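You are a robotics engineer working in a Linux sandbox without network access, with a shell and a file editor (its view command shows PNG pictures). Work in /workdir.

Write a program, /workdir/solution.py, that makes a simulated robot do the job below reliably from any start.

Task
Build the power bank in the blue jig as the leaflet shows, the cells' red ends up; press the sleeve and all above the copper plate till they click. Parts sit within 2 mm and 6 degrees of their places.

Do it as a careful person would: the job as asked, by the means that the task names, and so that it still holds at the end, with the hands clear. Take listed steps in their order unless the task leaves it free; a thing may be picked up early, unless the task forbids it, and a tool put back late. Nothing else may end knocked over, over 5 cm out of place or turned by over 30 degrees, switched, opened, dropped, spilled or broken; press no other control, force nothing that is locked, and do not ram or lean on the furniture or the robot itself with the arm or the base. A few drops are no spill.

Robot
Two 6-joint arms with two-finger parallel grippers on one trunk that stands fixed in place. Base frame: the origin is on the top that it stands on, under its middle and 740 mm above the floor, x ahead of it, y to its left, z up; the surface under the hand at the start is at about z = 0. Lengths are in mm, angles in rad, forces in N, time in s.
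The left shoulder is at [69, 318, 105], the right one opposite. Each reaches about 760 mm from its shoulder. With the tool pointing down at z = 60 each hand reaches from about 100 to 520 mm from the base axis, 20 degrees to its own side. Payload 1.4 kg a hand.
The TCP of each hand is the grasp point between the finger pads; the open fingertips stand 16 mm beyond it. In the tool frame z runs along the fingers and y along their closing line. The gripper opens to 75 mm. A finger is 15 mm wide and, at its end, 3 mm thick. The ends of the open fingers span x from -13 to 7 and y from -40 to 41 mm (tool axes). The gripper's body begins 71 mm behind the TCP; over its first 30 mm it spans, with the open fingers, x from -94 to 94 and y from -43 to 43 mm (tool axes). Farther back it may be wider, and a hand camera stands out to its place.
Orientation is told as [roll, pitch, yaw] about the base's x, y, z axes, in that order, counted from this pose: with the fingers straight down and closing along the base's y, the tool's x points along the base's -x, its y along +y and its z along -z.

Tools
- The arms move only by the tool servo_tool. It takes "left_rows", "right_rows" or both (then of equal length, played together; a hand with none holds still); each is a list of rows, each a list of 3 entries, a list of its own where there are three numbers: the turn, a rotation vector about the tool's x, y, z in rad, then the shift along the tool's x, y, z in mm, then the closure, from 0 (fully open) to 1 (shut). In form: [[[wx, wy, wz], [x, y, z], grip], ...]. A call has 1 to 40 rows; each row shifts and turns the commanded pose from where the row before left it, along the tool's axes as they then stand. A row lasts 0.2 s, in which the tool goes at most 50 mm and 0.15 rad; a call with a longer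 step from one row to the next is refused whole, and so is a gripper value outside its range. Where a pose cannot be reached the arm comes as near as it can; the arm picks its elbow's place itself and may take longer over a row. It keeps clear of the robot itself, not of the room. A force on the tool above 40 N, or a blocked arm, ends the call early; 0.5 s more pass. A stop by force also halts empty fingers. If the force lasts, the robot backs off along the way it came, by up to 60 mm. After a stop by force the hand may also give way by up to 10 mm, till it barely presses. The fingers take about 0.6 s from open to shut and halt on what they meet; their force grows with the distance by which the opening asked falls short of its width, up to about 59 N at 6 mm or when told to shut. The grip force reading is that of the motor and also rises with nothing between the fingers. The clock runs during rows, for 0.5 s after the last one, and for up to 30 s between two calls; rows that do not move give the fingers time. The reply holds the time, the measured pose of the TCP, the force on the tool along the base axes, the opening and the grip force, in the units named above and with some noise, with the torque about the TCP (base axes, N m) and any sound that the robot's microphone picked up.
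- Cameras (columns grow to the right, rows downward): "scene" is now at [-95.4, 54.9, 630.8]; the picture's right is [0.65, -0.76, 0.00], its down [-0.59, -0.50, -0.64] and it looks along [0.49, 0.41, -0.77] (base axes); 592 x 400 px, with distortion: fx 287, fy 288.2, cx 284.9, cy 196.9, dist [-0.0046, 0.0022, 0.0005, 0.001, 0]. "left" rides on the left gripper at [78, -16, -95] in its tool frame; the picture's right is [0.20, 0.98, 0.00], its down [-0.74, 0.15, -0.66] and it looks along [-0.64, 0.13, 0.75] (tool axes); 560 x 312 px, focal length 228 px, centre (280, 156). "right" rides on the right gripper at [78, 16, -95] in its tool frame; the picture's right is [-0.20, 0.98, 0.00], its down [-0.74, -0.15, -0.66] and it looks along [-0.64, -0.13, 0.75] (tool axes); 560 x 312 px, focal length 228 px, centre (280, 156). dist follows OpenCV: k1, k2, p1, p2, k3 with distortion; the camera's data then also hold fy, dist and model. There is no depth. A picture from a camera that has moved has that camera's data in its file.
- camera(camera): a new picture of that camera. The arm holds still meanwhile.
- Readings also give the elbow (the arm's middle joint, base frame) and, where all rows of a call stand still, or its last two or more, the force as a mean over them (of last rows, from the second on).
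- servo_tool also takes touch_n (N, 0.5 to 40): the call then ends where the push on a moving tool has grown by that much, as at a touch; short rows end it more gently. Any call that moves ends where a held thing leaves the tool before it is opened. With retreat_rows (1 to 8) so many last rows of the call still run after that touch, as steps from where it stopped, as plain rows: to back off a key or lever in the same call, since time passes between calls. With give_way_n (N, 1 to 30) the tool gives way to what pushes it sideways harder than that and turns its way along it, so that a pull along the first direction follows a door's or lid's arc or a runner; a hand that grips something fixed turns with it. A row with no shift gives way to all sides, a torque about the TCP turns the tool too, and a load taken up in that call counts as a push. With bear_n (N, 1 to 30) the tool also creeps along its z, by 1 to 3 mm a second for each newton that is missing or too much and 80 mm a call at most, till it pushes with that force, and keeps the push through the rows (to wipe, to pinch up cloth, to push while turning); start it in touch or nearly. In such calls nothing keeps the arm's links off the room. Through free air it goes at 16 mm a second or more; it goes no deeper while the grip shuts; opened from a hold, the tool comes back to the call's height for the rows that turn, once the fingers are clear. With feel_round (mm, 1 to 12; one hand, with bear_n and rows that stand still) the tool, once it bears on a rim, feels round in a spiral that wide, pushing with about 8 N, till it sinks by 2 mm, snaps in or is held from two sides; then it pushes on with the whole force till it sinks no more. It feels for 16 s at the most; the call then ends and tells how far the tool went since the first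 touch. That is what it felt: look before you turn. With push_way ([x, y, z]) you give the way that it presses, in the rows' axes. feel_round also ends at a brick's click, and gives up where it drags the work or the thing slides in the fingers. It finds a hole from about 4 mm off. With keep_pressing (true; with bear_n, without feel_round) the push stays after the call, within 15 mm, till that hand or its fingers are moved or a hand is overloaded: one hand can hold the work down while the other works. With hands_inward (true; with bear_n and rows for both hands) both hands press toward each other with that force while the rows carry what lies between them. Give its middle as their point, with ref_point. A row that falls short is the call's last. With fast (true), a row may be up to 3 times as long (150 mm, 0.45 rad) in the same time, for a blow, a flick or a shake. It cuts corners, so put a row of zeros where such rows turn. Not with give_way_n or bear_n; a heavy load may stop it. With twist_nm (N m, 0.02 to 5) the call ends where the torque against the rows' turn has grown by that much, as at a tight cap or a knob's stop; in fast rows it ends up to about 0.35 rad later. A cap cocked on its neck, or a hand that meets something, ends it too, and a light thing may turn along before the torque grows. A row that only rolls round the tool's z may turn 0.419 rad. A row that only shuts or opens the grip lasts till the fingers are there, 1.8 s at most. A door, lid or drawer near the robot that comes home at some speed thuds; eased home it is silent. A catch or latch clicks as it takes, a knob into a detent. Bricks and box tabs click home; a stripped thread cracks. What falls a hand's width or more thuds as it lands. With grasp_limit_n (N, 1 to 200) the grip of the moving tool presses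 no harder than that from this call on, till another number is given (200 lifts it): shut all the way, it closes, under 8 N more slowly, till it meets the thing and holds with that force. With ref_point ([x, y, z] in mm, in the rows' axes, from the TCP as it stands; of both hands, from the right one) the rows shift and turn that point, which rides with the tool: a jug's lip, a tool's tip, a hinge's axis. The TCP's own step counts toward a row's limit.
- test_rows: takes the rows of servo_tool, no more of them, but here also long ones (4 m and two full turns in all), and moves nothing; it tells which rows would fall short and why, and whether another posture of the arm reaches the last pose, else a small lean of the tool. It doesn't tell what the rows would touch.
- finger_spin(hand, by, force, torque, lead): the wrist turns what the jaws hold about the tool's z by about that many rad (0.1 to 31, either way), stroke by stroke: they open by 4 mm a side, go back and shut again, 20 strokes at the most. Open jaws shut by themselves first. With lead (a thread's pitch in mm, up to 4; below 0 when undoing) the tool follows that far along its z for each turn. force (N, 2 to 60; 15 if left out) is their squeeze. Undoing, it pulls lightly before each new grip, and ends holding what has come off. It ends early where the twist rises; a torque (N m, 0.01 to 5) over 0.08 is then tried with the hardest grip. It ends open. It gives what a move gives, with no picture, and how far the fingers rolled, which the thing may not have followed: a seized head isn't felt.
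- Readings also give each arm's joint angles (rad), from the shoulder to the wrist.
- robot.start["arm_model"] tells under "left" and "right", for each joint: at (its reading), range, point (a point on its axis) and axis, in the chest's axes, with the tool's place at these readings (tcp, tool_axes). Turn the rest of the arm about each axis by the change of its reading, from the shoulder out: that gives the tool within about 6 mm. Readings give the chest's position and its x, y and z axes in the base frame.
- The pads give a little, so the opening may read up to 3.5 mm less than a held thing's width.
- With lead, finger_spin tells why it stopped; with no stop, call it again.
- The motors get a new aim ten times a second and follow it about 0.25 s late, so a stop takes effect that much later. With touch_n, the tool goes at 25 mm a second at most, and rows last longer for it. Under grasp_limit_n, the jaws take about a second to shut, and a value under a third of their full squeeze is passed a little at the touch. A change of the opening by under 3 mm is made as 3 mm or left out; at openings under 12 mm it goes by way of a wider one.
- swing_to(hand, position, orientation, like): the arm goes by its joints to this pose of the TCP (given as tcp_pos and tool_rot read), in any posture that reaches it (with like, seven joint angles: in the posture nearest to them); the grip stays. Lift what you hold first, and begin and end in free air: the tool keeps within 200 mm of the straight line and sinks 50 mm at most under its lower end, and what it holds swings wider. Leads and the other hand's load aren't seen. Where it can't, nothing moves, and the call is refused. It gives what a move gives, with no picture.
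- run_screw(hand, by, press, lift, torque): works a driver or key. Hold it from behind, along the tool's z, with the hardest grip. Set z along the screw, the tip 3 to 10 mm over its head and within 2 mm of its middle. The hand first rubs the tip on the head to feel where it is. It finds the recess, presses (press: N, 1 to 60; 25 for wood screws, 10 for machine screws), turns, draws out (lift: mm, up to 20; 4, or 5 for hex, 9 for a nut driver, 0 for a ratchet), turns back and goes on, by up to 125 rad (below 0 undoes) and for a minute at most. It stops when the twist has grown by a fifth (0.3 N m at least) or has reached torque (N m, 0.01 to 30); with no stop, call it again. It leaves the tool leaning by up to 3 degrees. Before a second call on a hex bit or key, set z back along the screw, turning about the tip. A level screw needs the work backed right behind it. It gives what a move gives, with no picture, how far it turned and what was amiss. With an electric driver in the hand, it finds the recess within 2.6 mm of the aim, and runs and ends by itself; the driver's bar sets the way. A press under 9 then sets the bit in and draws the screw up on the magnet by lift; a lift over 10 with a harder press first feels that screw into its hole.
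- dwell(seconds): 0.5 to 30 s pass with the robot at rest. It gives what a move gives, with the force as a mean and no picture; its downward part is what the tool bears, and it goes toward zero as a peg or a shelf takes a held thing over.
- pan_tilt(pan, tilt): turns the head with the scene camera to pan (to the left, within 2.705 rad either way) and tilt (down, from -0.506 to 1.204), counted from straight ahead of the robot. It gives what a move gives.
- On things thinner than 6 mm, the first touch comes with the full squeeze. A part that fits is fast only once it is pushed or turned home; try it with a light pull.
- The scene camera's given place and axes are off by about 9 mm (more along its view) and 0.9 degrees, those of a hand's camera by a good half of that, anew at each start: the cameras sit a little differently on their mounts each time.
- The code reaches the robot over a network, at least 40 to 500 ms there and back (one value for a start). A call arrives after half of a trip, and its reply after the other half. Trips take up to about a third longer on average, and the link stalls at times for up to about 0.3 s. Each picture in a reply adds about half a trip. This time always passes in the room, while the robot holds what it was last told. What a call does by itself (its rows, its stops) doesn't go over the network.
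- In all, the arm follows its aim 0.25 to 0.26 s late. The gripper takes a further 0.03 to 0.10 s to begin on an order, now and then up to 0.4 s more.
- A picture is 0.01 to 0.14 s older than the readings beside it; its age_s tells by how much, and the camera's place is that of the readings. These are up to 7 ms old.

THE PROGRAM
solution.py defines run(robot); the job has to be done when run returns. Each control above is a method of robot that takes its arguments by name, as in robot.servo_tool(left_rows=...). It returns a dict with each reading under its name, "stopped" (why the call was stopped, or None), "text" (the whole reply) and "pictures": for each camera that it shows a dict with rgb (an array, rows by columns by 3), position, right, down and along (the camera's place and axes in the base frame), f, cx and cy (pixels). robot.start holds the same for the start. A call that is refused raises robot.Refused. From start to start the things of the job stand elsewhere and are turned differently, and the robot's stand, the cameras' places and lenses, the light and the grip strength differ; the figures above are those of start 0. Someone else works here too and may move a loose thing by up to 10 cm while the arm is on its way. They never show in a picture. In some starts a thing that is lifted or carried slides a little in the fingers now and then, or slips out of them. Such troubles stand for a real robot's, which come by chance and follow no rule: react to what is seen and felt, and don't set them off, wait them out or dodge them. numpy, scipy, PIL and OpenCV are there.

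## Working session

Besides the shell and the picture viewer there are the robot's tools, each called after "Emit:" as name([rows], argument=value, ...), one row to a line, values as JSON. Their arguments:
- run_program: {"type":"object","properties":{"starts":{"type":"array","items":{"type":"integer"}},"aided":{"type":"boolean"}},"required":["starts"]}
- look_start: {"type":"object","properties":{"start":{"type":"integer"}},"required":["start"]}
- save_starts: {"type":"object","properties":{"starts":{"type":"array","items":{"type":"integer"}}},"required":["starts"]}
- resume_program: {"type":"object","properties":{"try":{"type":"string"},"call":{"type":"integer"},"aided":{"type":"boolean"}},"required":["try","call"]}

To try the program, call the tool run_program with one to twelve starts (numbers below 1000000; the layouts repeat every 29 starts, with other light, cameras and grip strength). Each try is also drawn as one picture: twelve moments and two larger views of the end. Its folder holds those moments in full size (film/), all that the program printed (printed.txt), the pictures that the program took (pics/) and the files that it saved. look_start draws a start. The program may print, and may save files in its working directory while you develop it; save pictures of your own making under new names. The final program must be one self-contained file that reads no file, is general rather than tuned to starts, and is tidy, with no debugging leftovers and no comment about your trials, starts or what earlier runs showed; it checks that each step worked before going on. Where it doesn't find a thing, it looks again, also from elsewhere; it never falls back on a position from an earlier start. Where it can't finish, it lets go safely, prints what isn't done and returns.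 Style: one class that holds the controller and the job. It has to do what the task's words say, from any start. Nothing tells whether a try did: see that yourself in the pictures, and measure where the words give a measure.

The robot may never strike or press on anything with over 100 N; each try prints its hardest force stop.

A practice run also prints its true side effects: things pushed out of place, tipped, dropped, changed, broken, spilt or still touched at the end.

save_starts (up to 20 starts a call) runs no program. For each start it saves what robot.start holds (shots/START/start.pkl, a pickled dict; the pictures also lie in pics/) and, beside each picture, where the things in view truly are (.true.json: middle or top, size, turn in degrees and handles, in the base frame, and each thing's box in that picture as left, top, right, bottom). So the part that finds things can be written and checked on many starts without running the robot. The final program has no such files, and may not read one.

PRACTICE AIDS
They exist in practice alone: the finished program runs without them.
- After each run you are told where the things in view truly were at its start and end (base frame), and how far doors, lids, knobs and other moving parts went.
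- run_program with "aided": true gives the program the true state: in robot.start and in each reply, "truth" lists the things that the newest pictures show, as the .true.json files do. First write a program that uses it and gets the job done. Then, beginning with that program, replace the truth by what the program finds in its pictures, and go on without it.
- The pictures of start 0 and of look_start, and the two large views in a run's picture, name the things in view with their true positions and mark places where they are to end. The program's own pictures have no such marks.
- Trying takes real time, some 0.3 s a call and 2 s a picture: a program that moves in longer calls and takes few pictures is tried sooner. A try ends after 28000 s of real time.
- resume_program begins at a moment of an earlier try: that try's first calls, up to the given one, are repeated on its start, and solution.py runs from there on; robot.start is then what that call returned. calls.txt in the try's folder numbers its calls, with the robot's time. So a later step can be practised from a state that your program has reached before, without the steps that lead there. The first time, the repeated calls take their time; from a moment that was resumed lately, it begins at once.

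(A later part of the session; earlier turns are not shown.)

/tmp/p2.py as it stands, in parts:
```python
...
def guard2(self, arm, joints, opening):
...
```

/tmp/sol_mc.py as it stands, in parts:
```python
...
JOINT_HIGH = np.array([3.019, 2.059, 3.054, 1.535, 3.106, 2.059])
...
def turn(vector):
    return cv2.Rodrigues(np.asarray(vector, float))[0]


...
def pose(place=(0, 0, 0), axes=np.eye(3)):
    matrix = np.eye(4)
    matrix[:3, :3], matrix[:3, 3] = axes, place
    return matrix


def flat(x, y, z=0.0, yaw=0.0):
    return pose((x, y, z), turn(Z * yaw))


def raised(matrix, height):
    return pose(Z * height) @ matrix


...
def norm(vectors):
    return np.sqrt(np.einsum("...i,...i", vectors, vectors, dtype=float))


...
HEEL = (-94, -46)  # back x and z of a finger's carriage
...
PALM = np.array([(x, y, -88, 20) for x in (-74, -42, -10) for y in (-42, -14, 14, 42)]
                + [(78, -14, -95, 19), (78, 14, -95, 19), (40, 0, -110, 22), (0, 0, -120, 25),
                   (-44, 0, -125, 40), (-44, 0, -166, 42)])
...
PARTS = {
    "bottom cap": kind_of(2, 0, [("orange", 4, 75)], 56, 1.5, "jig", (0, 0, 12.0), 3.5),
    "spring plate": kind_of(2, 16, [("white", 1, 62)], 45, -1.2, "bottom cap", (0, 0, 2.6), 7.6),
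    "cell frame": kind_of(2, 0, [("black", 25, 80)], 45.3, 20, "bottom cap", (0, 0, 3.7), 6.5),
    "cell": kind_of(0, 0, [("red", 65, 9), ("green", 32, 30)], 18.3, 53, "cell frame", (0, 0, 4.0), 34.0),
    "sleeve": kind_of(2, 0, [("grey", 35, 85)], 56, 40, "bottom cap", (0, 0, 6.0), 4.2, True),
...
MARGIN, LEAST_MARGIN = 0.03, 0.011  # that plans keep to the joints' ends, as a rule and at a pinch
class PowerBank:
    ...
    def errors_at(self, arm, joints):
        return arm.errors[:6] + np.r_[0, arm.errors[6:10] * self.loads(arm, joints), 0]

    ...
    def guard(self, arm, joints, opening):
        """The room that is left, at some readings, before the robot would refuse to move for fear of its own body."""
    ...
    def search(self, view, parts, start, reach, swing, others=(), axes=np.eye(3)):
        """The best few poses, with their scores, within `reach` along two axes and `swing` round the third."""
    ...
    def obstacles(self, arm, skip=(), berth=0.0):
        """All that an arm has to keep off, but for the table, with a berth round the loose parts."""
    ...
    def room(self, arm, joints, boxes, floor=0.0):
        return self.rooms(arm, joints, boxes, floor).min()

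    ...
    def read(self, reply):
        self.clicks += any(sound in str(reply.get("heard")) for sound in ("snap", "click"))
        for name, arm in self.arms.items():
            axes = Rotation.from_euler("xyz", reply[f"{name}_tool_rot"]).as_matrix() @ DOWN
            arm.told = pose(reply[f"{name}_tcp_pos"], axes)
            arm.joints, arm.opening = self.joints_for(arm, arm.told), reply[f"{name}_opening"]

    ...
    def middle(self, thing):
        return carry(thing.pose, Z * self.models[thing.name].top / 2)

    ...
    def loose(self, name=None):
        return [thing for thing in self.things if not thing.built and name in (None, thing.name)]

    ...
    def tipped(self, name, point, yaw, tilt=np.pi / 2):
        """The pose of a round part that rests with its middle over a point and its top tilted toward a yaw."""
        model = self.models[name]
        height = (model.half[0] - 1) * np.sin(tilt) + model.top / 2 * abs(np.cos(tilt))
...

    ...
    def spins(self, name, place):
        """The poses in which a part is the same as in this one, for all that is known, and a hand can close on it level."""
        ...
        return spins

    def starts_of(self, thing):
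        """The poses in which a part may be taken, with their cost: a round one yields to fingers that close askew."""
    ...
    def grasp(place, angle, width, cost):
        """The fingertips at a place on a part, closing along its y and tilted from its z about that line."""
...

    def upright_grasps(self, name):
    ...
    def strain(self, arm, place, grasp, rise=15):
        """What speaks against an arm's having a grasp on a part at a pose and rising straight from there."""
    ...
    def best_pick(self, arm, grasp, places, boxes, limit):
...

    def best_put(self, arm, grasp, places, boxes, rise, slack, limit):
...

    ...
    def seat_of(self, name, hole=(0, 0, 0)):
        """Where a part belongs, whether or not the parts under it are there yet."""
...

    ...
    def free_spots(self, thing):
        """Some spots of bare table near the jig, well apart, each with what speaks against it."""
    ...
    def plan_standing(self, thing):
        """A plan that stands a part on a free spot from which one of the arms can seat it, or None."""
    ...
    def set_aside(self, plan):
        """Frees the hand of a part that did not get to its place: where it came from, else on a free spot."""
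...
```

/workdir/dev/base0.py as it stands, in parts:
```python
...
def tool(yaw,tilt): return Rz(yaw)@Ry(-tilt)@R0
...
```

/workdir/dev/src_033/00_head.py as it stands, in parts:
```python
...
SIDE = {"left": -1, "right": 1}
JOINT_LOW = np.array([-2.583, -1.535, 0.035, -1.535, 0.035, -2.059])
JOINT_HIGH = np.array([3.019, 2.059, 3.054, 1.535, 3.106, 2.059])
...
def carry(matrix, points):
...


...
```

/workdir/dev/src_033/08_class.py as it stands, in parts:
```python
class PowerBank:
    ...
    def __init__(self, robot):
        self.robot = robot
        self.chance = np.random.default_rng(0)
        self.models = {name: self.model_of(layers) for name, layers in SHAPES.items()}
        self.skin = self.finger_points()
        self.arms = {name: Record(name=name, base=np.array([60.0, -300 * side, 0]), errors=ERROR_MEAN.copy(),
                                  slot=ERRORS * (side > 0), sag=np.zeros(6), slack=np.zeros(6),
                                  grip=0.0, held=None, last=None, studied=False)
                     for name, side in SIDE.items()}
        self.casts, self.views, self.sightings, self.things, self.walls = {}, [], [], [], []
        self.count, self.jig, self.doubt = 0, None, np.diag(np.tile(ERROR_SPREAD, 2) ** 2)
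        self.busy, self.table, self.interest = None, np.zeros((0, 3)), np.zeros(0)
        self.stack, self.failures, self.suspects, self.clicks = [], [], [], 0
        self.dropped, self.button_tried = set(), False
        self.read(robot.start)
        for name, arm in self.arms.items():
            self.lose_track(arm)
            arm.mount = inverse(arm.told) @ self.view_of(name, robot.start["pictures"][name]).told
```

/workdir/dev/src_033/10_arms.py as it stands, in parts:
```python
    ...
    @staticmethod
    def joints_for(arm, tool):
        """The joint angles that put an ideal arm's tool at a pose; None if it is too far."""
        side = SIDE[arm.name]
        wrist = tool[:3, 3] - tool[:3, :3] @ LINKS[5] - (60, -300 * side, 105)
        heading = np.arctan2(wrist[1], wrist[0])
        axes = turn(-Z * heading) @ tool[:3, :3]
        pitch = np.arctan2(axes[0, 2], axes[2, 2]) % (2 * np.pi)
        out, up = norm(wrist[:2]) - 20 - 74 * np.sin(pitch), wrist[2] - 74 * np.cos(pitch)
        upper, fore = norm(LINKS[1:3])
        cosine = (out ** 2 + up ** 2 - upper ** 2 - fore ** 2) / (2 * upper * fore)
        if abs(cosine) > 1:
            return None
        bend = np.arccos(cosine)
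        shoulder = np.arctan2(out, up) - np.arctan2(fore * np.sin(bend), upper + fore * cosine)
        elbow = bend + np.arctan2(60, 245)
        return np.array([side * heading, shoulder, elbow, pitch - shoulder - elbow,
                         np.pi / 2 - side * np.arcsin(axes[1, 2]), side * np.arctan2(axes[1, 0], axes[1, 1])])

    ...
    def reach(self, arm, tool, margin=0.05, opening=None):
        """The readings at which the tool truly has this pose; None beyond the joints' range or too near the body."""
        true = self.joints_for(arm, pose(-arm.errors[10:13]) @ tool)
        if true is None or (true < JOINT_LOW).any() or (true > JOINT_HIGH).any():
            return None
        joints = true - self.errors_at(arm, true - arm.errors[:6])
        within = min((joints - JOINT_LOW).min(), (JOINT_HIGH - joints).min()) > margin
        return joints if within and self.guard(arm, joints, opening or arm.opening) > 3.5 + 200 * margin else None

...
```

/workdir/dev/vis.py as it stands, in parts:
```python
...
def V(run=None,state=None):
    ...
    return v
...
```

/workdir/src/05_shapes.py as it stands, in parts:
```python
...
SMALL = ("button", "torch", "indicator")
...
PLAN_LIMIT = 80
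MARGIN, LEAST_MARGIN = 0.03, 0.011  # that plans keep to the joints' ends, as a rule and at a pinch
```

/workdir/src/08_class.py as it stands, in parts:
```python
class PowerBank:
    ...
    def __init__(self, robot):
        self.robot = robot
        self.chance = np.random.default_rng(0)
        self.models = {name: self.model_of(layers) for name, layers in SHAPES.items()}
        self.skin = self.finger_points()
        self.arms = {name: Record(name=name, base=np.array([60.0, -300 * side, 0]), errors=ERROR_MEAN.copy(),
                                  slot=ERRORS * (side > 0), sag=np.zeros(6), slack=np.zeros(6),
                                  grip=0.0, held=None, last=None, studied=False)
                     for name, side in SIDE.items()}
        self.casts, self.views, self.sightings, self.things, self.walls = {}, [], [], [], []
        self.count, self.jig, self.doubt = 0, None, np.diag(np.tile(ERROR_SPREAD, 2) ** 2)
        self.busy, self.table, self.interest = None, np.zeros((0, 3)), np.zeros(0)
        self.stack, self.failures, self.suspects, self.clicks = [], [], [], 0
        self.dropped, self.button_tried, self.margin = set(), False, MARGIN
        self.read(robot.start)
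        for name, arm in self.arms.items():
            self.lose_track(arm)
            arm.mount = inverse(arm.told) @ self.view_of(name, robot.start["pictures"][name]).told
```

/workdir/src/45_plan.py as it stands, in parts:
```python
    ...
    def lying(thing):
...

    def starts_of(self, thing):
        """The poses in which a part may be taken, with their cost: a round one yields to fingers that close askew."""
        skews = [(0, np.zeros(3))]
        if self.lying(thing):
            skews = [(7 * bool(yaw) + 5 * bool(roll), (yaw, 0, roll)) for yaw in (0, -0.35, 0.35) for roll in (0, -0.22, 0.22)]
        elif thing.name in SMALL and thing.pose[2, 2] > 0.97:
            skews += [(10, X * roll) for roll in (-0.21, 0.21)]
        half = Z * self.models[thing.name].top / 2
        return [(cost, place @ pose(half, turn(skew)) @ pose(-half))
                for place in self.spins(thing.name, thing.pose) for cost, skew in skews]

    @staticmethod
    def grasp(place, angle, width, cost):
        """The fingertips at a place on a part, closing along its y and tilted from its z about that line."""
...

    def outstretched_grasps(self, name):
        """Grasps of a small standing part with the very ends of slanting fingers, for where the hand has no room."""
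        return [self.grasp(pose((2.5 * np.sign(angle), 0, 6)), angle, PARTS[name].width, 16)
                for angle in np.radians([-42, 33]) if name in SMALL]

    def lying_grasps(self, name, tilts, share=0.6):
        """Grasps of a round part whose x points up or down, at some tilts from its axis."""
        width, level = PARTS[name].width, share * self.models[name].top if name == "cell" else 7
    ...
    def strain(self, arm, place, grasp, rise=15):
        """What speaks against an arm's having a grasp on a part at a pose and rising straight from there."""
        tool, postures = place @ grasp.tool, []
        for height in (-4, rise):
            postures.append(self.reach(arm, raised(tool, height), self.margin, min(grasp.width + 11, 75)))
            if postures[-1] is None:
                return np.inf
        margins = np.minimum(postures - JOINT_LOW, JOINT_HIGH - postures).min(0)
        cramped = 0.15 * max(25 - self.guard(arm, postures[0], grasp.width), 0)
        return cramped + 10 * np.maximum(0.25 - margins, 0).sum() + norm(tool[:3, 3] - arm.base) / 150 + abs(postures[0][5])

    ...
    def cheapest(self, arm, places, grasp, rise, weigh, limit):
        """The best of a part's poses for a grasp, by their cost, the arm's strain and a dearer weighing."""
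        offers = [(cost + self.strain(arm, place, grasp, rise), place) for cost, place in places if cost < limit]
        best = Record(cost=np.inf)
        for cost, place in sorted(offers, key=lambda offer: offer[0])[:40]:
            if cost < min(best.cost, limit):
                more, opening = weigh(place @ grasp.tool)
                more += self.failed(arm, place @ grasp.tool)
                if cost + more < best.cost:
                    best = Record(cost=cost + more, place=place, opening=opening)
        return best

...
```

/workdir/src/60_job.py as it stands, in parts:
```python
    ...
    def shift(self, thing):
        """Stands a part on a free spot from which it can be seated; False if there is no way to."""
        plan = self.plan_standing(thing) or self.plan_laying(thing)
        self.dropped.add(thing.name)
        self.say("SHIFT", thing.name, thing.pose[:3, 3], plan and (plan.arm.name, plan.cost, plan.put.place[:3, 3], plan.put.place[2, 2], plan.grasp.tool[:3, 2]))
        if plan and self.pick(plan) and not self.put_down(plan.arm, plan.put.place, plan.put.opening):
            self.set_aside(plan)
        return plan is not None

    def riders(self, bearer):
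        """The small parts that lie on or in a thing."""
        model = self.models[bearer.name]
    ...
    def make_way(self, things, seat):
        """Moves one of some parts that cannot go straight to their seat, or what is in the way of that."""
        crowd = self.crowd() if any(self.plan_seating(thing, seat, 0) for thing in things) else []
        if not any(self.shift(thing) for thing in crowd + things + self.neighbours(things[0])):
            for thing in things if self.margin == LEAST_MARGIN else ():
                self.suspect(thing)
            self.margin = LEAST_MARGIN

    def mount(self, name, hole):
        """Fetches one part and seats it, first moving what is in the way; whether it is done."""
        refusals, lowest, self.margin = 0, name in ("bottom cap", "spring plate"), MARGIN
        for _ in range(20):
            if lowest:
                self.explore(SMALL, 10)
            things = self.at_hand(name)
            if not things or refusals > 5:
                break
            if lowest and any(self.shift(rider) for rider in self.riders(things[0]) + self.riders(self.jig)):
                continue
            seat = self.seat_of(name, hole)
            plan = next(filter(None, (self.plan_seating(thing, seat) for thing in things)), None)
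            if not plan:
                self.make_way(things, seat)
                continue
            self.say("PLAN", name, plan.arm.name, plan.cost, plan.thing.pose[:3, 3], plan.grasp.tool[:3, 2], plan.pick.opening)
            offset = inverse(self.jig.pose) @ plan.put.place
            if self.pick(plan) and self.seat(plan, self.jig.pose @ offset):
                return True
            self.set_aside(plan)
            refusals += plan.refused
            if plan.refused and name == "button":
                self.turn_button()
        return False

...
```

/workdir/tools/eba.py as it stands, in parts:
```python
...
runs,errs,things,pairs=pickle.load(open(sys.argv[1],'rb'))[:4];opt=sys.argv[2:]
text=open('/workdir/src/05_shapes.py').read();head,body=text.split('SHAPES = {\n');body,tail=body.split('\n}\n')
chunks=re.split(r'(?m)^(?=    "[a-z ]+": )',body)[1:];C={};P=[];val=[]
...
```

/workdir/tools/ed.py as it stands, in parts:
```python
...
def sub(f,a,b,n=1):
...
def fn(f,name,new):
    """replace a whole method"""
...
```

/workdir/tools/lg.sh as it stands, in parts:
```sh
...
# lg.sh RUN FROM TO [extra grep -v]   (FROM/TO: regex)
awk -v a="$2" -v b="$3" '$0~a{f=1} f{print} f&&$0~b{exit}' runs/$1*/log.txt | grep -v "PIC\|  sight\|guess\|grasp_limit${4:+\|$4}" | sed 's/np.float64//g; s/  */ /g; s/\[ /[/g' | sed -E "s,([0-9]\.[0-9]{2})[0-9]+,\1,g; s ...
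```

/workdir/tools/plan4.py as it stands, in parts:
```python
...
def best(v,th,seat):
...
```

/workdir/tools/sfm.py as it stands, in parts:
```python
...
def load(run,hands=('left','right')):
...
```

```bash
cd /workdir && sed -n '140,$p' src/30_motion.py
```

```text
        for joints, tool, following in zip(path[1:], tools[1:], tools[2:]):
            twist = gap(last, following)
            if max(norm(twist[:3]) * 320, norm(twist[3:])) > step:
                kept, last = kept + [joints], tool
        return kept + path[1:][-1:]

    def route(self, arm, goal):
        """A free path to a posture: up, across above all loose things and down. None if there is none."""
        boxes, slop = self.obstacles(arm), min(self.slop(arm), 30)
        lowest = max(CRUISE, self.stack_top() + 4) if arm.held else CRUISE

        def free(path, margins, floor=-50.0):
            return all((self.rooms(arm, joints, boxes, floor) > margins).all() for joints in path)

        for wish, height in itertools.product((22, 8), lowest + slop + np.array([12, 45, 80])):
            ends = [self.climb(arm, joints, height) for joints in (arm.joints, goal)]
            if not all(free(end[1:], min(self.room(arm, end[0], boxes), 5) - 2) for end in ends):
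                continue
            start, end, floor = ends[0][-1], ends[1][-1], CRUISE + 7 - wish
            margins = np.minimum(*(self.rooms(arm, joints, boxes, floor) - 1 for joints in (start, end)))
            for attempt in range(25):
                via = (start + end) / 2 + attempt ** 0.5 * self.chance.normal(0, 0.07, 6) * (1, 1, 1, 1, 1, 2)
                via = np.clip(via, JOINT_LOW + 0.03, JOINT_HIGH - 0.03)
                across = self.line(start, via) + self.line(via, end)
                if free(across[::-2], np.minimum(margins - np.clip(margins - 6, 0, 99) / 4, wish + slop), floor):
                    up, down = self.thin(arm, ends[0], 26), self.thin(arm, ends[1][::-1], 26)
                    return up + up[-1:] + self.thin(arm, [start] + across, 42) + [end][:len(down)] + down
        return None

    # ------------------------------------------------------------------ motion

    def read(self, reply):
        self.clicks += any(sound in str(reply.get("heard")) for sound in ("snap", "click"))
        for name, arm in self.arms.items():
            axes = Rotation.from_euler("xyz", reply[f"{name}_tool_rot"]).as_matrix() @ DOWN
            arm.told = pose(reply[f"{name}_tcp_pos"], axes)
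            arm.joints, arm.opening = self.joints_for(arm, arm.told), reply[f"{name}_opening"]

    def servo(self, arm, orders, **options):
        """Commands a series of poses; False if they were cut short.

        Rows count to 0.1 mm, so each makes up for the last one's rounding."""
        rows = []
        for order in orders:
            twist = gap(arm.order, order)
            for left in range(int(max(norm(twist[:3]) / 0.148, norm(twist[3:]) / 49)) + 1, 0, -1):
                spin, shift = gap(arm.order, order).reshape(2, 3) @ arm.order[:3, :3] / left
                rows.append([spin.round(4).tolist(), shift.round(1).tolist(), arm.grip])
                arm.order = arm.order @ pose(rows[-1][1], turn(rows[-1][0]))
        for first in range(0, len(rows), 40):
            try:
                reply = self.robot.servo_tool(**{f"{arm.name}_rows": rows[first:first + 40]}, **options)
            except self.robot.Refused:
                self.lose_track(arm)
                return False
            self.read(reply)
            if reply["stopped"] or any("out of reach" in key for key in reply):
                self.lose_track(arm)
                return False
        return True

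    @staticmethod
    def lose_track(arm):
        """Takes the readings for the commanded pose, which is no longer known."""
        arm.order, arm.goal, arm.slack, arm.tracked, arm.trust = arm.told, arm.joints, np.zeros(6), False, 1.0

    def regain_track(self, arm):
        """Makes the commanded pose known again by naming one outright; the hand must be in free air."""
        place = arm.told[:3, 3].round(1)
        angles = Rotation.from_matrix(arm.told[:3, :3] @ DOWN).as_euler("xyz").round(3)
        try:
            reply = self.robot.swing_to(hand=arm.name, position=place.tolist(), orientation=angles.tolist(),
                                        like=np.insert(arm.joints, 2, 0).tolist())
        except self.robot.Refused:
            return
        self.read(reply)
        self.lose_track(arm)
        if not reply["stopped"]:
            arm.order, arm.tracked = pose(place, Rotation.from_euler("xyz", angles).as_matrix() @ DOWN), True
            arm.goal, arm.sag, arm.trust = self.joints_for(arm, arm.order), np.zeros(6), 0.5

    def follow(self, arm, path, free=True, **options):
        """Plays a path of readings, with commands that lead them by the joints' friction and sag.

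        The sag is learnt from paths that end in free air. Returns whether it ran to its end."""
        arm.trust = 0.5 if np.abs(path[-1] - arm.goal).max() > 0.2 else max(0.2, arm.trust / (1 + arm.trust))
        orders = []
        for joints in path:
            arm.slack = np.clip(arm.slack + 2 * (joints - arm.goal), -FRICTION, FRICTION)
            arm.goal = joints
            orders.append(self.chain(arm, np.clip(joints + arm.slack + arm.sag, JOINT_LOW + 0.01, JOINT_HIGH - 0.01))[2])
        if not self.servo(arm, orders, **options):
            return False
        arm.sag = arm.sag + free * arm.trust * np.clip(arm.goal - arm.joints, -0.02, 0.02)
        return True

    def glide(self, arm, tool, step=10.0, **options):
        """Takes the tool straight to a true pose; False if that is out of reach or it is stopped."""
        start = self.tool_at(arm, arm.goal)
        twist = gap(start, tool)
        count = int(max(norm(twist[:3]) * 150, norm(twist[3:])) / step) + 1
        path = [self.reach(arm, nudge(start, twist * k / count), 0.0) for k in range(1, count + 1)]
        return all(joints is not None for joints in path) and self.follow(arm, path, **options)

    def set_fingers(self, arm, opening, **options):
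        arm.grip = float(np.clip(1 - opening / 75, 0, 1))
        return self.servo(arm, [arm.order], **options)

    def travel(self, arm, goal):
        """Takes the arm to a posture by a free path; False if there is none or it is stopped."""
        path = self.route(arm, goal)
        if path is None or not self.follow(arm, path):
            return False
        if not arm.tracked:
            self.regain_track(arm)
        return True

    def park(self, arm):
        if np.abs(arm.joints - PARK).max() > 0.05 and not (arm.studied and self.travel(arm, PARK)):
            path = self.climb(arm, arm.joints, 2 * CRUISE) if arm.studied else [arm.joints]
            self.follow(arm, self.thin(arm, path + self.line(path[-1], PARK), 42))
            self.regain_track(arm)
```

```bash
cd /workdir && python - <<'E'
import pickle
for r in ('162','165'):
    L=pickle.load(open(f'runs/035_start{r}/log.pkl','rb'))
    n,kw,rep=L[-2];h='left' if 'left_rows' in kw else 'right';print(r,n,rep[h+'_joint angles'],rep[h+'_tcp_pos'],rep['stopped'])
E
awk '/built board/{f=1} f' runs/035_start170/log.txt | grep -v "PIC\|stack\|rub [0-9]\|guess\|explore\|sight \|stands\|land\|load\|spot\|#" | sed 's/np.float64//g; s/array//g' | cut -c1-170 | head -24; python tools/tr.py 035_start170 504 600 "button" | cut -c1-100 | awk 'NR%4==1' | head -12
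```

```text
162 servo_tool [0.942, 1.026, 0.0, 0.286, 1.415, 1.461, -0.059] [355.1, -132.4, 125.2] None
165 servo_tool [0.904, 1.037, 0.0, 0.316, 1.374, 1.511, -0.044] [381.3, -121.6, 113.8] None
== MARK 504 built board cpu 164 wall 1676 rss 324
SHIFT button [131.69  -2.46   5.91] ('right', (8.529282842234215), ([ 320.89, -193.48,    4.85]), (6.123233995736766e-17), ([-1.,  0., -0.]))
  ground 2.48 4.68 1.32
  grounded 2.5 [ 0.   -0.   -0.09  0.01 -1.41  3.36]
  put -1.86
SHIFT button [ 319.6  -192.47    4.85] ('right', (8.080747164181387), ([ 320.89, -193.48,    4.85]), (6.123233995736766e-17), ([-1.,  0., -0.]))
  ground 0.16 -0.65 -1.0
  grounded 2.03 [ 0.   -0.   -0.35  0.43  0.13  0.35]
  put -1.69
SHIFT button [ 320.66 -192.18    4.85] ('right', (8.076555324915056), ([ 320.89, -193.48,    4.85]), (6.123233995736766e-17), ([-1.,  0., -0.]))
  ground 0.16 -0.82 -1.0
  grounded 2.56 [ 0.   -0.   -0.12  0.59  0.21  0.18]
  put -2.79
SHIFT button [ 321.36 -192.42    4.85] ('right', (8.079483295447124), ([ 320.89, -193.48,    4.85]), (6.123233995736766e-17), ([-1.,  0., -0.]))
  ground 0.16 -0.76 -1.0
  grounded 3.07 [-0.   -0.   -0.41  0.75  0.23  0.24]
  put -3.05
SHIFT button [ 322.09 -192.53    4.85] ('right', (8.076929140742418), ([ 320.89, -193.48,    4.85]), (6.123233995736766e-17), ([-1.,  0., -0.]))
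  ground 0.16 -0.78 -1.0
  grounded 3.42 [-0.   -0.   -0.41  0.92  0.29  0.22]
  put -1.95
SHIFT button [ 321.52 -193.44    4.85] ('right', (8.072636115219268), ([ 320.89, -193.48,    4.85]), (6.123233995736766e-17), ([-1.,  0., -0.]))
  ground 0.16 -0.6 -1.0
  grounded 3.28 [-0.    0.    0.09  0.69  0.26  0.4 ]
504 camer 0 cap [133,-9] z[0,10] t90 y-170 
521 servo 7 cap [314,-197] z[12,23] t87 y-116 
538 servo 1 cap [311,-197] z[-1,11] t90 y120 
543 servo 6 cap [311,-197] z[-1,11] t90 y121 
560 servo 10 cap [315,-197] z[86,99] t90 y121 
565 servo 6 cap [312,-197] z[-2,12] t90 y121 
582 servo 10 cap [312,-197] z[84,97] t90 y120 
587 servo 6 cap [312,-197] z[-1,11] t90 y120 
```

```bash
cd /workdir && cat > /tmp/p6.py <<'E'
exec(open('/workdir/dev/vis.py').read())
v=V('035_start170','504');v.margin=MARGIN
th=v.loose('button')[0];name='button';part=PARTS[name]
print([(t.name,v.middle(t).round().tolist()) for t in v.things if t not in v.stack[1:]])
seats = v.spins(name, v.seat_of(name))
onward = [(arm.name, round(float(grasp.tool[0,2]),2), round(float(grasp.cost + min(v.strain(arm, seat, grasp, part.entry + 10) for seat in seats)),1)) for arm in v.arms.values() for grasp in v.upright_grasps(name) if grasp.cost < 5]
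print(onward);print([(round(float(c),1),p.round().tolist()) for c,p in v.free_spots(th)])
orig=v.plan
def plan(thing,grasps,targets,*a):
    print('targets',len(targets),sorted(round(float(c),1) for c,_ in targets)[:3])
    for arm in v.arms.values():
        boxes,without=v.obstacles(arm),v.obstacles(arm,[thing]);starts=v.starts_of(thing)
        print(arm.name,[(round(float(v.best_pick(arm,g,starts,boxes,80).cost)if v.best_pick(arm,g,starts,boxes,80).cost<99 else -1,),round(min(float(v.best_put(arm,g,targets,without,15,0,80).cost),99))) for g in grasps])
v.plan=plan
v.plan_standing(th)
th.pose=v.tipped('button',(320.9,-193.5,0),np.radians(120));v.plan_standing(th)
E
python /tmp/p6.py
```

```text
[('jig', [211.0, -140.0, 7.0]), ('foot', [60.0, 300.0, 3.0]), ('foot', [60.0, -300.0, 2.0]), ('button', [133.0, -9.0, 6.0]), ('top cap', [409.0, -121.0, 11.0]), ('indicator', [484.0, -243.0, 14.0]), ('indicator', [481.0, -283.0, 18.0]), ('indicator', [242.0, -452.0, 11.0]), ('port cover', [346.0, -404.0, 18.0]), ('torch', [115.0, -394.0, 7.0]), ('rack', [211.0, 45.0, 10.0]), ('tray', [263.0, -353.0, 3.0])]
[('left', 0.0, inf), ('left', 0.14, inf), ('left', -0.14, 8.6), ('left', 0.28, 5.6), ('left', -0.28, 8.3), ('right', 0.0, 2.1), ('right', 0.14, 2.1), ('right', -0.14, 3.7), ('right', 0.28, 3.6), ('right', -0.28, 5.4)]
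[(0.7, [315.0, -122.0]), (0.8, [315.0, -77.0]), (1.1, [330.0, -32.0]), (1.1, [315.0, -197.0]), (1.3, [330.0, 13.0]), (1.4, [375.0, -2.0]), (1.5, [330.0, 58.0]), (1.6, [375.0, 43.0]), (1.8, [330.0, 103.0]), (1.9, [375.0, 88.0]), (2.1, [330.0, 148.0]), (2.1, [375.0, 133.0]), (2.1, [120.0, -137.0]), (2.2, [120.0, -92.0])]
targets 1176 [4.9, 4.9, 4.9]
left [(-1, 9), (2, 99), (-1, 9), (2, 99), (-1, 10), (2, 99), (-1, 99), (2, 99), (18, 99), (2, 99)]
right [(-1, 8), (9, 99), (-1, 8), (9, 99), (-1, 9), (9, 99), (10, 99), (8, 99), (4, 99), (8, 99)]
targets 1176 [4.9, 4.9, 4.9]
left [(-1, 9), (11, 99), (-1, 9), (11, 99), (-1, 10), (11, 99), (-1, 99), (11, 99), (-1, 99), (11, 99)]
right [(-1, 8), (11, 99), (-1, 8), (11, 99), (10, 9), (6, 99), (3, 99), (5, 99), (3, 99), (4, 99)]
```

```bash
cd /workdir && python - <<'E'
exec(open('tools/ed.py').read())
sub('00_head.py','-1.535, 0.035, -1.535','-1.535, 0.4, -1.535')
sub('10_arms.py','''    def joints_for(arm, tool):
        """The joint angles that put an ideal arm's tool at a pose; None if it is too far."""''','''    def joints_for(arm, tool):
        """The joint angles that put an ideal arm's tool at a pose, or stretch it toward one that is too far."""''')
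sub('10_arms.py','''        cosine = (out ** 2 + up ** 2 - upper ** 2 - fore ** 2) / (2 * upper * fore)
        if abs(cosine) > 1:
            return None
''','''        cosine = min(max((out ** 2 + up ** 2 - upper ** 2 - fore ** 2) / (2 * upper * fore), -1), 1)
''')
sub('10_arms.py','if true is None or (true < JOINT_LOW).any()','if (true < JOINT_LOW).any()')
sub('45_plan.py','''        tool, postures = place @ grasp.tool, []
''','''        tool, postures = place @ grasp.tool, []
        if min((carry(tool, PALM[:, :3])[:, 2] - PALM[:, 3]).min(), carry(tool, (HEEL[0], 0, HEEL[1]))[2]) < 0.5:
            return np.inf
''')
sub('45_plan.py','''        for cost, place in sorted(offers, key=lambda offer: offer[0])[:40]:
            if cost < min(best.cost, limit):
''','''        for number, (cost, place) in enumerate(sorted(offers, key=lambda offer: offer[0])[:120]):
            if cost < min(best.cost, limit) and (number < 40 or best.cost == np.inf):
''')
sub('60_job.py','''            self.set_aside(plan)
        return plan is not None
''','''            self.set_aside(plan)
        if plan:
            self.failures.append((plan.arm.name, plan.put.place @ plan.grasp.tool))
        return plan is not None
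''')
E
grep -n "joints_for(" src/*.py | cut -c1-140; python /tmp/p6.py | tail -6; python tools/sum.py 030_start142 | cut -c1-260; grep "PLAN spring\|SHIFT" runs/030_start142/log.txt | head -3; grep "PLAN cell" runs/034_start160/log.txt | tail -3
```

```text
src/10_arms.py:17:    def joints_for(arm, tool):
src/10_arms.py:68:        true = self.joints_for(arm, pose(-arm.errors[10:13]) @ tool)
src/30_motion.py:176:            arm.joints, arm.opening = self.joints_for(arm, arm.told), reply[f"{name}_opening"]
src/30_motion.py:219:            arm.goal, arm.sag, arm.trust = self.joints_for(arm, arm.order), np.zeros(6), 0.5
src/40_survey.py:32:        view.joints = self.joints_for(arm, view.told @ inverse(arm.mount))
targets 1176 [4.9, 4.9, 4.9]
left [(-1, 9), (2, 12), (-1, 9), (2, 19), (-1, 10), (2, 15), (-1, 10), (2, 99), (18, 14), (2, 99)]
right [(-1, 8), (9, 9), (-1, 8), (9, 13), (-1, 9), (9, 13), (10, 10), (8, 99), (4, 13), (8, 99)]
targets 1176 [4.9, 4.9, 4.9]
left [(-1, 9), (11, 12), (-1, 9), (11, 19), (-1, 10), (11, 15), (-1, 10), (11, 99), (-1, 14), (12, 99)]
right [(-1, 8), (11, 9), (-1, 8), (11, 13), (10, 9), (6, 13), (3, 10), (5, 99), (3, 13), (4, 99)]
030_start142 surveyed@80: ex23 | bottom cap@108: Pc rrrr c0.6 | spring plate@148: SHIFT(cell) Pp rrrrr c0.57 | cell frame@172: Pf r c0.57 | cell@191: Pr c0.68 | cell@209: Pr c0.63 | cell@228: Pr r c0.64 | cell@246: Pr c0.59 | cell@265: Pr c0.57 | cell@285: Pl 
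SHIFT cell [211.42 -78.89  -0.34] ('right', np.float64(9.871753835238447), array([150.  , -11.44,   0.  ]), np.float64(1.0), array([ 0.,  0., -1.]))
PLAN spring plate right 6.65 [ 230.66 -288.4    17.25] [ 0.  0. -1.] 62
SHIFT button [ 174.21 -166.79    5.39] ('right', np.float64(13.894662218104642), array([ 165.  , -174.45,    1.42]), np.float64(0.9563047559630354), array([-0.74,  0.  , -0.67]))
PLAN cell left 9.4 [357.71 379.63  -0.21] [ 0.28  0.   -0.96] 35.3
PLAN cell left 6.51 [312.25 397.04  -0.16] [ 0.14  0.   -0.99] 35.3
PLAN cell left 11.15 [413.17 388.66  -0.13] [ 0.14  0.   -0.99] 35.3
```

```bash
cd /workdir && grep "PLAN cell " runs/034_start160/log.txt | grep -v frame | cut -c1-90; cat > /tmp/p7.py <<'E'
exec(open('/workdir/dev/vis.py').read())
import re,glob
E=[]
for d in sorted(glob.glob('/workdir/runs/03[04]_*')):
    f=sorted(glob.glob(d+'/state_*.pkl'),key=lambda s:int(re.search(r'_(\d+).pkl',s).group(1)))[-2]
    E.append({k:a.errors for k,a in pickle.load(open(f,'rb'))['arms'].items()})
def desc(pl):
    if not pl: return None
    t=pl.grasp.tool;til=np.degrees(np.arctan2(t[0,2]+t[1,2],-t[2,2]))
    return f'{pl.arm.name[0]}{til:+.0f}:{pl.cost:.0f}'
def mc(run,n,name,xy):
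    v=V(run,n);th=min(v.loose(name),key=lambda t:norm(v.middle(t)[:2]-xy));o=[]
    v.things=[t for t in v.things if t is th or t.built]
    for e in E:
        for a in v.arms.values(): a.errors=e[a.name]
        for m in (MARGIN,LEAST_MARGIN):
            v.margin=m;p=v.plan_standing(th)
            if p: break
        o.append(('!' if m<MARGIN else '')+str(desc(p)))
    print(run,name,v.middle(th).round(),*o,flush=True)
mc('034_start160','126','cell',(126,348));mc('030_start142','172','torch',(129,-348));mc('035_start170','504','torch',(115,-393));mc('035_start170','230','cell',(116,-183));mc('035_start170','230','cell',(22,87));mc('035_start169','484','indicator',(51,-112))
E
time python /tmp/p7.py
```

```text
PLAN cell left 7.55 [250.11 -19.02  -0.19] [ 0.14  0.   -0.99] 35.3
PLAN cell left 6.3 [180.27  10.47   0.03] [ 0.14  0.   -0.99] 35.3
PLAN cell left 5.95 [132.52  57.91  -0.08] [ 0.14  0.   -0.99] 35.3
PLAN cell right 13.29 [71.88 -9.7   0.49] [ 0.28  0.   -0.96] 35.3
PLAN cell left 17.56 [126.16 347.9    0.06] [-0.41  0.   -0.91] 35.3
PLAN cell left 9.4 [357.71 379.63  -0.21] [ 0.28  0.   -0.96] 35.3
PLAN cell left 6.51 [312.25 397.04  -0.16] [ 0.14  0.   -0.99] 35.3
PLAN cell left 11.15 [413.17 388.66  -0.13] [ 0.14  0.   -0.99] 35.3
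034_start160 cell [126. 348.  33.] !None !l-16:14 !None l-32:23 !None !None !None !l-24:17 l-16:13 l-24:16 !l-32:23 l-32:22 l-32:22 !None l-32:22 l-32:22 !None !l-24:18 l-24:16 !None
030_start142 torch [ 129. -348.    8.] r-16:22 r-8:22 r-24:26 r-24:26 r-24:26 r-24:26 r-24:26 !None r-24:25 r-24:26 r-16:22 r-24:26 r-16:22 r-16:22 r-24:26 r-16:22 r-24:26 r-24:25 r-24:26 r-24:26
035_start170 torch [ 115. -394.    7.] r-8:11 r-16:11 r-8:21 r-16:22 r-32:21 !r-16:12 r-32:21 !r-16:12 r-32:21 r-16:22 r-32:21 r-16:22 r-32:21 r-8:11 r-8:21 r-8:11 !r-32:21 r-32:21 r-24:26 r-32:21
035_start170 cell [ 116. -184.   32.] r+0:10 r+0:10 r-8:10 r-8:10 r-8:11 r-8:10 r-8:10 r+0:9 r-8:11 r-8:10 r+0:10 r-8:10 r+0:11 r+0:11 r-8:11 r+0:11 r-8:10 r+0:12 r+0:11 r-8:11
035_start170 cell [22. 87. 33.] r+8:11 r+8:11 r+0:11 r+8:12 r+8:12 r+0:11 r+8:12 r+0:11 r+8:12 r+8:12 r+8:12 r+8:12 r+8:12 r+8:11 r+8:12 r+8:11 r+0:11 r+8:12 r+8:11 r+8:12
035_start169 indicator [  50. -118.    6.] r+0:14 r+0:14 r+0:14 r+0:14 r+0:14 r+0:14 r+0:14 l+0:16 r+0:14 r+0:14 r+0:14 r+0:14 r+0:14 r+0:14 r+0:14 r+0:14 r+0:15 r+0:14 r+0:14 r+0:14
real	4m17.309s
user	4m16.911s
sys	0m0.308s
```

```bash
cd /workdir && cat > /tmp/p8.py <<'E'
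exec(open('/workdir/dev/vis.py').read())
import re,glob
E=[]
for d in sorted(glob.glob('/workdir/runs/03[04]_*')):
    f=sorted(glob.glob(d+'/state_*.pkl'),key=lambda s:int(re.search(r'_(\d+).pkl',s).group(1)))[-2]
    E.append({k:a.errors for k,a in pickle.load(open(f,'rb'))['arms'].items()})
v=V('034_start160','126')
def best(arm,xy,z,til,op,rolls=(0,),hs=(-4,15),n=24):
    a=np.radians(til);g=v.grasp(flat(0,0,z),a,20,0);b=-99
    for roll in rolls:
        for k in range(n):
            tool=flat(*xy,0,k*2*np.pi/n)@pose(Z*z,turn(X*roll))@pose(-Z*z)@g.tool
            gs=[]
            for h in hs:
                true=v.joints_for(arm,pose(-arm.errors[10:13])@raised(tool,h))
                j=true-v.errors_at(arm,true-arm.errors[:6])
                gs.append(-99 if ((true<JOINT_LOW)|(true>JOINT_HIGH)|(j<JOINT_LOW+.011)|(j>JOINT_HIGH-.011)).any() else v.guard(arm,j,op))
            b=max(b,min(gs))
    return round(b)
for name,xy,z,op,idx in (('left',(126,348),53,29,(0,2,4,5,6,13,16,19)),('right',(129,-348),8,24,(7,8,3))):
    arm=v.arms[name]
    for til in (-54,-42,-32,-16,0,16,24,32,42,54):
        r=[]
        for i in idx:
            arm.errors=E[i][name];r.append((best(arm,xy,z,til,op),best(arm,xy,z,til,op,n=72)))
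        print(name,til,*['%d/%d'%x for x in r])
E
python /tmp/p8.py
```

```text
left -54 -99/-99 -99/-99 -99/-99 -99/-99 -99/-99 -99/-99 -99/-99 -99/-99
left -42 -99/-99 -99/-99 -99/-99 -99/-99 -99/-99 -99/-99 -99/-99 -99/-99
left -32 -28/-25 -27/-27 -27/-26 -26/-26 -27/-22 -27/-27 -25/-25 -29/-25
left -16 -18/-16 -19/-17 -17/-15 -18/-16 -17/-15 -16/-16 -16/-14 -16/-16
left 0 -7/-5 -8/-3 -5/0 -6/-1 -7/-3 -6/-4 -5/-1 -4/-1
left 16 -3/-2 1/1 1/2 0/2 -4/-2 -7/-5 0/1 -3/-1
left 24 -2/-2 2/2 3/3 2/2 0/0 -5/-5 2/2 -1/-1
left 32 -1/0 2/3 3/5 3/4 0/2 -4/-3 2/3 0/1
left 42 3/4 5/7 7/8 6/7 5/6 0/1 5/7 4/6
left 54 6/7 5/7 11/11 6/9 8/10 2/2 5/5 9/10
right -54 -99/-99 -99/-99 -99/-99
right -42 -99/-99 -99/-99 -99/-99
right -32 -99/-99 -29/-29 -32/-32
right -16 -23/-23 -23/-20 -25/-23
right 0 -16/-16 -9/-9 -11/-8
right 16 -20/-20 -3/-1 -2/-2
right 24 -18/-18 -2/1 -2/-2
right 32 -17/-14 2/2 0/2
right 42 -4/-4 8/8 8/9
right 54 5/6 17/17 15/15
```

```bash
cd /workdir && cat > /tmp/p9.py <<'E'
exec(open('/tmp/p8.py').read().split('def best')[0])
exec('def guard2'+open('/tmp/p2.py').read().split('def guard2')[1].split('for arm in')[0])
def best(arm,xy,z,til,op,roll,hs=(-4,15),n=24,out=0):
    a=np.radians(til);g=v.grasp(flat(out*np.sign(til),0,z),a,20,0);b=(-99,)
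    for k in range(n):
        tool=flat(*xy,0,k*2*np.pi/n)@pose(Z*z,turn(X*roll))@pose(-Z*z)@g.tool
        gs=[]
        for h in hs:
            true=v.joints_for(arm,pose(-arm.errors[10:13])@raised(tool,h))
            j=true-v.errors_at(arm,true-arm.errors[:6])
            gs.append((-99 if ((true<JOINT_LOW)|(true>JOINT_HIGH)|(j<JOINT_LOW+.011)|(j>JOINT_HIGH-.011)).any() else v.guard(arm,j,op),k,h,tuple(j)))
        b=max(b,min(gs))
    return b
for name,xy,z,op,idx,tils in (('left',(126,348),53,29,(0,13),(16,32,42,54)),('right',(129,-348),8,24,(7,),(0,16,33))):
    arm=v.arms[name]
    for i in idx:
      arm.errors=E[i][name];print(arm.errors[:6].round(3),arm.errors[10:13].round())
      for til in tils:
        for roll in (0,-.21,.21,-.35,.35):
            b=best(arm,xy,z,til,op,roll)
            if b[0]>-7 or roll==0: print(name,i,til,roll,round(b[0]),b[1:3],guard2(v,arm,np.array(b[3]),op),np.array(b[3]).round(2))
E
python /tmp/p9.py
```

```text
[-0.   -0.01 -0.    0.04 -0.02  0.04] [11.  4. -1.]
left 0 16 0 -3 (5, -4) ([(8, 5, -3), (8, 6, 2), (0, 3, 5)], 134) [-1.03 -0.33  2.42  1.28  1.51  0.22]
left 0 16 -0.21 6 (0, 15) ([(0, 10, 6), (0, 11, 9), (0, 3, 15)], 146) [-0.48 -0.27  2.33  1.4   1.54 -0.56]
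left 0 16 0.21 4 (4, -4) ([(8, 5, 4), (8, 6, 13), (0, 3, 15)], 148) [-0.69 -0.24  2.38  1.3   1.68  0.36]
left 0 16 -0.35 8 (1, 15) ([(0, 10, 8), (0, 11, 12), (8, 5, 16)], 158) [-0.75 -0.19  2.3   1.42  1.43 -0.61]
left 0 16 0.35 10 (3, -4) ([(8, 5, 10), (0, 3, 14), (0, 6, 20)], 154) [-0.41 -0.19  2.38  1.32  1.8   0.42]
left 0 32 0 -1 (4, -4) ([(8, 5, -1), (0, 3, 3), (8, 6, 5)], 180) [-0.92  0.01  2.32  1.34  1.52  0.07]
left 0 32 -0.21 9 (0, 15) ([(0, 10, 9), (0, 11, 15), (0, 3, 16)], 181) [-0.36 -0.    2.27  1.44  1.61 -0.45]
left 0 32 0.21 7 (3, -4) ([(8, 5, 7), (0, 3, 12), (8, 6, 17)], 186) [-0.61  0.05  2.3   1.35  1.67  0.22]
left 0 32 -0.35 11 (1, -4) ([(8, 5, 11), (0, 3, 16), (8, 10, 20)], 190) [-0.61  0.1   2.28  1.38  1.5  -0.52]
left 0 32 0.35 11 (2, -4) ([(0, 3, 11), (8, 5, 13), (8, 6, 25)], 185) [-0.35  0.07  2.31  1.36  1.79  0.29]
left 0 42 0 3 (2, -4) ([(0, 3, 3), (8, 5, 8), (8, 6, 19)], 203) [-0.57  0.21  2.25  1.38  1.62 -0.07]
left 0 42 -0.21 11 (0, 15) ([(0, 10, 11), (0, 3, 17), (0, 11, 18)], 198) [-0.3   0.16  2.24  1.47  1.64 -0.4 ]
left 0 42 0.21 10 (2, -4) ([(0, 3, 10), (8, 5, 11), (8, 6, 22)], 203) [-0.47  0.23  2.25  1.39  1.71  0.14]
left 0 42 -0.35 11 (1, -4) ([(8, 5, 11), (0, 3, 20), (8, 10, 21)], 207) [-0.54  0.26  2.24  1.41  1.53 -0.48]
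left 0 42 0.35 13 (2, -4) ([(8, 5, 13), (0, 3, 19), (8, 6, 23)], 204) [-0.41  0.25  2.25  1.4   1.77  0.28]
left 0 54 0 6 (0, -4) ([(0, 3, 6), (8, 10, 19), (8, 5, 20)], 210) [-0.19  0.4   2.24  1.42  1.74 -0.15]
left 0 54 -0.21 10 (23, 15) ([(0, 10, 10), (0, 11, 17), (0, 3, 20)], 205) [-0.06  0.33  2.24  1.5   1.73 -0.4 ]
left 0 54 0.21 3 (0, -4) ([(0, 3, 3), (8, 10, 18), (8, 5, 21)], 208) [-0.12  0.4   2.25  1.41  1.82  0.06]
left 0 54 -0.35 10 (22, 15) ([(0, 10, 10), (0, 11, 12), (0, 14, 24)], 196) [ 0.1   0.33  2.28  1.49  1.74 -0.56]
left 0 54 0.35 7 (0, -4) ([(0, 3, 7), (8, 10, 18), (8, 5, 22)], 207) [-0.08  0.41  2.25  1.42  1.86  0.2 ]
[-0.   -0.01 -0.01  0.06 -0.03  0.04] [16.  5. -4.]
left 13 16 0 -7 (5, -4) ([(8, 5, -7), (8, 6, -1), (0, 3, 1)], 132) [-1.06 -0.35  2.43  1.28  1.53  0.2 ]
left 13 16 -0.21 5 (0, 15) ([(0, 10, 5), (0, 11, 7), (0, 3, 15)], 142) [-0.49 -0.29  2.34  1.4   1.56 -0.56]
left 13 16 0.21 2 (4, -4) ([(8, 5, 2), (8, 6, 11), (0, 3, 12)], 145) [-0.7  -0.26  2.39  1.3   1.7   0.36]
left 13 16 -0.35 5 (1, -4) ([(8, 5, 5), (0, 3, 11), (8, 6, 15)], 154) [-0.76 -0.19  2.37  1.33  1.45 -0.62]
left 13 16 0.35 8 (3, -4) ([(8, 5, 8), (0, 3, 11), (0, 6, 19)], 150) [-0.41 -0.21  2.39  1.31  1.81  0.42]
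left 13 32 0 -4 (3, -4) ([(0, 3, -4), (8, 5, -1), (8, 6, 9)], 179) [-0.76  0.    2.32  1.33  1.59 -0.01]
left 13 32 -0.21 8 (0, 15) ([(0, 10, 8), (0, 11, 13), (0, 3, 14)], 176) [-0.36 -0.03  2.29  1.43  1.62 -0.45]
left 13 32 0.21 3 (3, -4) ([(8, 5, 3), (0, 3, 9), (8, 6, 13)], 182) [-0.62  0.03  2.31  1.34  1.69  0.21]
left 13 32 -0.35 8 (0, 15) ([(0, 10, 8), (0, 11, 14), (8, 5, 20)], 183) [-0.44  0.02  2.27  1.45  1.57 -0.59]
left 13 32 0.35 8 (2, -4) ([(0, 3, 8), (8, 5, 10), (8, 6, 22)], 181) [-0.36  0.05  2.33  1.35  1.8   0.3 ]
left 13 42 0 0 (2, -4) ([(0, 3, 0), (8, 5, 4), (8, 6, 15)], 198) [-0.57  0.19  2.27  1.37  1.64 -0.07]
left 13 42 -0.21 9 (0, 15) ([(0, 10, 9), (0, 3, 15), (0, 11, 16)], 194) [-0.3   0.14  2.26  1.46  1.66 -0.4 ]
left 13 42 0.21 7 (2, -4) ([(0, 3, 7), (8, 5, 7), (8, 6, 18)], 198) [-0.47  0.2   2.27  1.37  1.73  0.14]
left 13 42 -0.35 9 (0, 15) ([(0, 10, 9), (0, 11, 16), (8, 5, 20)], 198) [-0.36  0.18  2.24  1.48  1.6  -0.54]
left 13 42 0.35 9 (2, -4) ([(8, 5, 9), (0, 3, 15), (8, 6, 20)], 199) [-0.41  0.22  2.27  1.38  1.78  0.29]
left 13 54 0 2 (0, -4) ([(0, 3, 2), (8, 10, 15), (8, 5, 16)], 205) [-0.18  0.37  2.26  1.4   1.75 -0.15]
left 13 54 -0.21 9 (23, 15) ([(0, 10, 9), (0, 11, 14), (0, 3, 16)], 199) [-0.05  0.31  2.26  1.48  1.74 -0.39]
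left 13 54 0.21 0 (0, -4) ([(0, 3, 0), (8, 10, 14), (8, 5, 17)], 203) [-0.12  0.37  2.27  1.39  1.83  0.06]
left 13 54 -0.35 8 (22, 15) ([(0, 10, 8), (0, 11, 9), (0, 14, 20)], 191) [ 0.11  0.3   2.3   1.48  1.74 -0.55]
left 13 54 0.35 3 (0, -4) ([(0, 3, 3), (8, 10, 14), (8, 5, 18)], 202) [-0.08  0.38  2.28  1.4   1.87  0.2 ]
[-0.01  0.01 -0.01  0.17 -0.04 -0.03] [ 37. -11.  -4.]
right 7 0 0 -16 (19, -4) ([(0, 3, -16), (7, 11, -16), (7, 14, -7)], 77) [-1.06 -0.76  2.69  1.02  1.61  0.27]
right 7 0 -0.21 -1 (20, 15) ([(0, 14, -1), (0, 3, 1), (7, 11, 8)], 90) [-0.57 -0.65  2.6   1.11  1.8   0.51]
right 7 0 -0.35 1 (18, 15) ([(7, 11, 1), (0, 14, 1), (7, 10, 7)], 111) [-0.7  -0.47  2.56  1.15  1.84  0.92]
right 7 0 0.35 -1 (0, 15) ([(0, 9, -1), (7, 6, 3), (7, 11, 3)], 111) [-0.9  -0.46  2.56  1.16  1.4  -0.91]
right 7 16 0 -20 (3, 15) ([(0, 9, -20), (0, 3, -18), (0, 4, 6)], 88) [ 0.3  -0.59  2.65  1.16  1.75 -0.45]
right 7 16 -0.21 -4 (20, -4) ([(0, 3, -4), (7, 14, 5), (7, 11, 7)], 133) [-0.74 -0.28  2.58  0.99  1.72  0.37]
right 7 16 0.21 -2 (2, 15) ([(0, 9, -2), (0, 3, 9), (7, 5, 20)], 117) [-0.14 -0.39  2.57  1.13  1.63 -0.67]
right 7 16 -0.35 8 (20, 15) ([(7, 11, 8), (7, 10, 10), (0, 3, 16)], 141) [-0.6  -0.24  2.51  1.11  1.8   0.55]
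right 7 16 0.35 10 (1, 15) ([(0, 9, 10), (7, 5, 18), (0, 3, 19)], 137) [-0.44 -0.25  2.52  1.14  1.55 -0.75]
right 7 33 0 -16 (20, -4) ([(0, 3, -16), (7, 14, -6), (7, 11, 6)], 170) [-0.99  0.06  2.48  1.01  1.59  0.07]
right 7 33 -0.21 0 (20, 15) ([(7, 11, 0), (7, 10, 6), (0, 3, 8)], 173) [-0.84  0.03  2.43  1.12  1.68  0.31]
right 7 33 0.21 -6 (4, -4) ([(0, 3, -6), (0, 9, 6), (7, 9, 8)], 125) [ 0.51 -0.09  2.65  1.01  1.75 -0.54]
right 7 33 -0.35 12 (21, -4) ([(0, 3, 12), (7, 14, 21), (7, 11, 21)], 174) [-0.56  0.12  2.46  1.04  1.78  0.4 ]
right 7 33 0.35 11 (2, -4) ([(0, 3, 11), (0, 9, 26), (7, 6, 30)], 157) [-0.03  0.07  2.53  1.04  1.66 -0.62]
```

```bash
cd /workdir && python - <<'E'
exec(open('tools/ed.py').read())
fn('45_plan.py','starts_of','''
    def starts_of(self, thing):
        """The poses in which a part may be taken, with their cost: a round one yields to fingers that close askew."""
        skews, pivot = [(0, np.zeros(3))], Z * self.models[thing.name].top / 2
        if self.lying(thing):
            skews = [(7 * bool(yaw) + 5 * bool(roll), (yaw, 0, roll)) for yaw in (0, -0.35, 0.35) for roll in (0, -0.22, 0.22)]
        elif not PARTS[thing.name].turns and thing.pose[2, 2] > 0.97:
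            rolls = {0.21: 10, 0.35: 16} if self.pinched else {0.21: 10} if thing.name in SMALL else {}
            skews += [(cost, X * roll * way) for roll, cost in rolls.items() for way in (-1, 1)]
            pivot = Z * (PARTS[thing.name].tip + 2)
        return [(cost, place @ pose(pivot, turn(skew)) @ pose(-pivot))
                for place in self.spins(thing.name, thing.pose) for cost, skew in skews]
''')
fn('45_plan.py','outstretched_grasps','''
    def outstretched_grasps(self, name):
        """Grasps of a standing round part with the very ends of slanting fingers, for where the hand has no room."""
        part = PARTS[name]
        return [self.grasp(pose((2.5 * np.sign(angle), 0, part.tip + 1.5)), angle, part.width, 12)
                for angle in np.radians([-42, 42 if name == "cell" else 33]) if not part.turns]
''')
sub('45_plan.py','self.margin, min(grasp','0.011 if self.pinched else 0.03, min(grasp')
sub('60_job.py','things if self.margin == LEAST_MARGIN else ()','things if self.pinched else ()')
sub('60_job.py','self.margin = LEAST_MARGIN','self.pinched = True')
sub('60_job.py','refusals, lowest, self.margin = 0, name in ("bottom cap", "spring plate"), MARGIN','refusals, lowest, self.pinched = 0, name in ("bottom cap", "spring plate"), False')
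sub('05_shapes.py','MARGIN, LEAST_MARGIN = 0.03, 0.011  # that plans keep to the joints\' ends, as a rule and at a pinch\n','')
sub('08_class.py','self.dropped, self.button_tried, self.margin = set(), False, MARGIN','self.dropped, self.button_tried = set(), False\n        self.pinched = False  # whether plans may do with less room and with grasps more askew')
E
sed -i 's/for m in (MARGIN,LEAST_MARGIN):/for m in (False,True):/; s/v.margin=m/v.pinched=m/; s/m<MARGIN/m/g' /tmp/p7.py tools/plan4.py; sed -i '$d' /tmp/p7.py; echo "E=[E[i] for i in (0,2,3,4,5,6,7,13,16,19)];mc('034_start160','126','cell',(126,348));mc('030_start142','172','torch',(129,-348))" >> /tmp/p7.py; time python /tmp/p7.py
```

```text
034_start160 cell [126. 348.  33.] !l-24:27 !l-16:24 l-32:23 !l-16:24 !l-16:24 !l-16:24 l-42:24 !l-24:28 !l-16:24 !l-16:24
030_start142 torch [ 129. -348.    8.] r-16:22 r-24:26 r-24:26 r-24:26 r-24:26 r-24:26 !r-16:29 r-16:22 r-24:26 r-24:26
real	0m34.903s
user	0m34.924s
sys	0m0.132s
```

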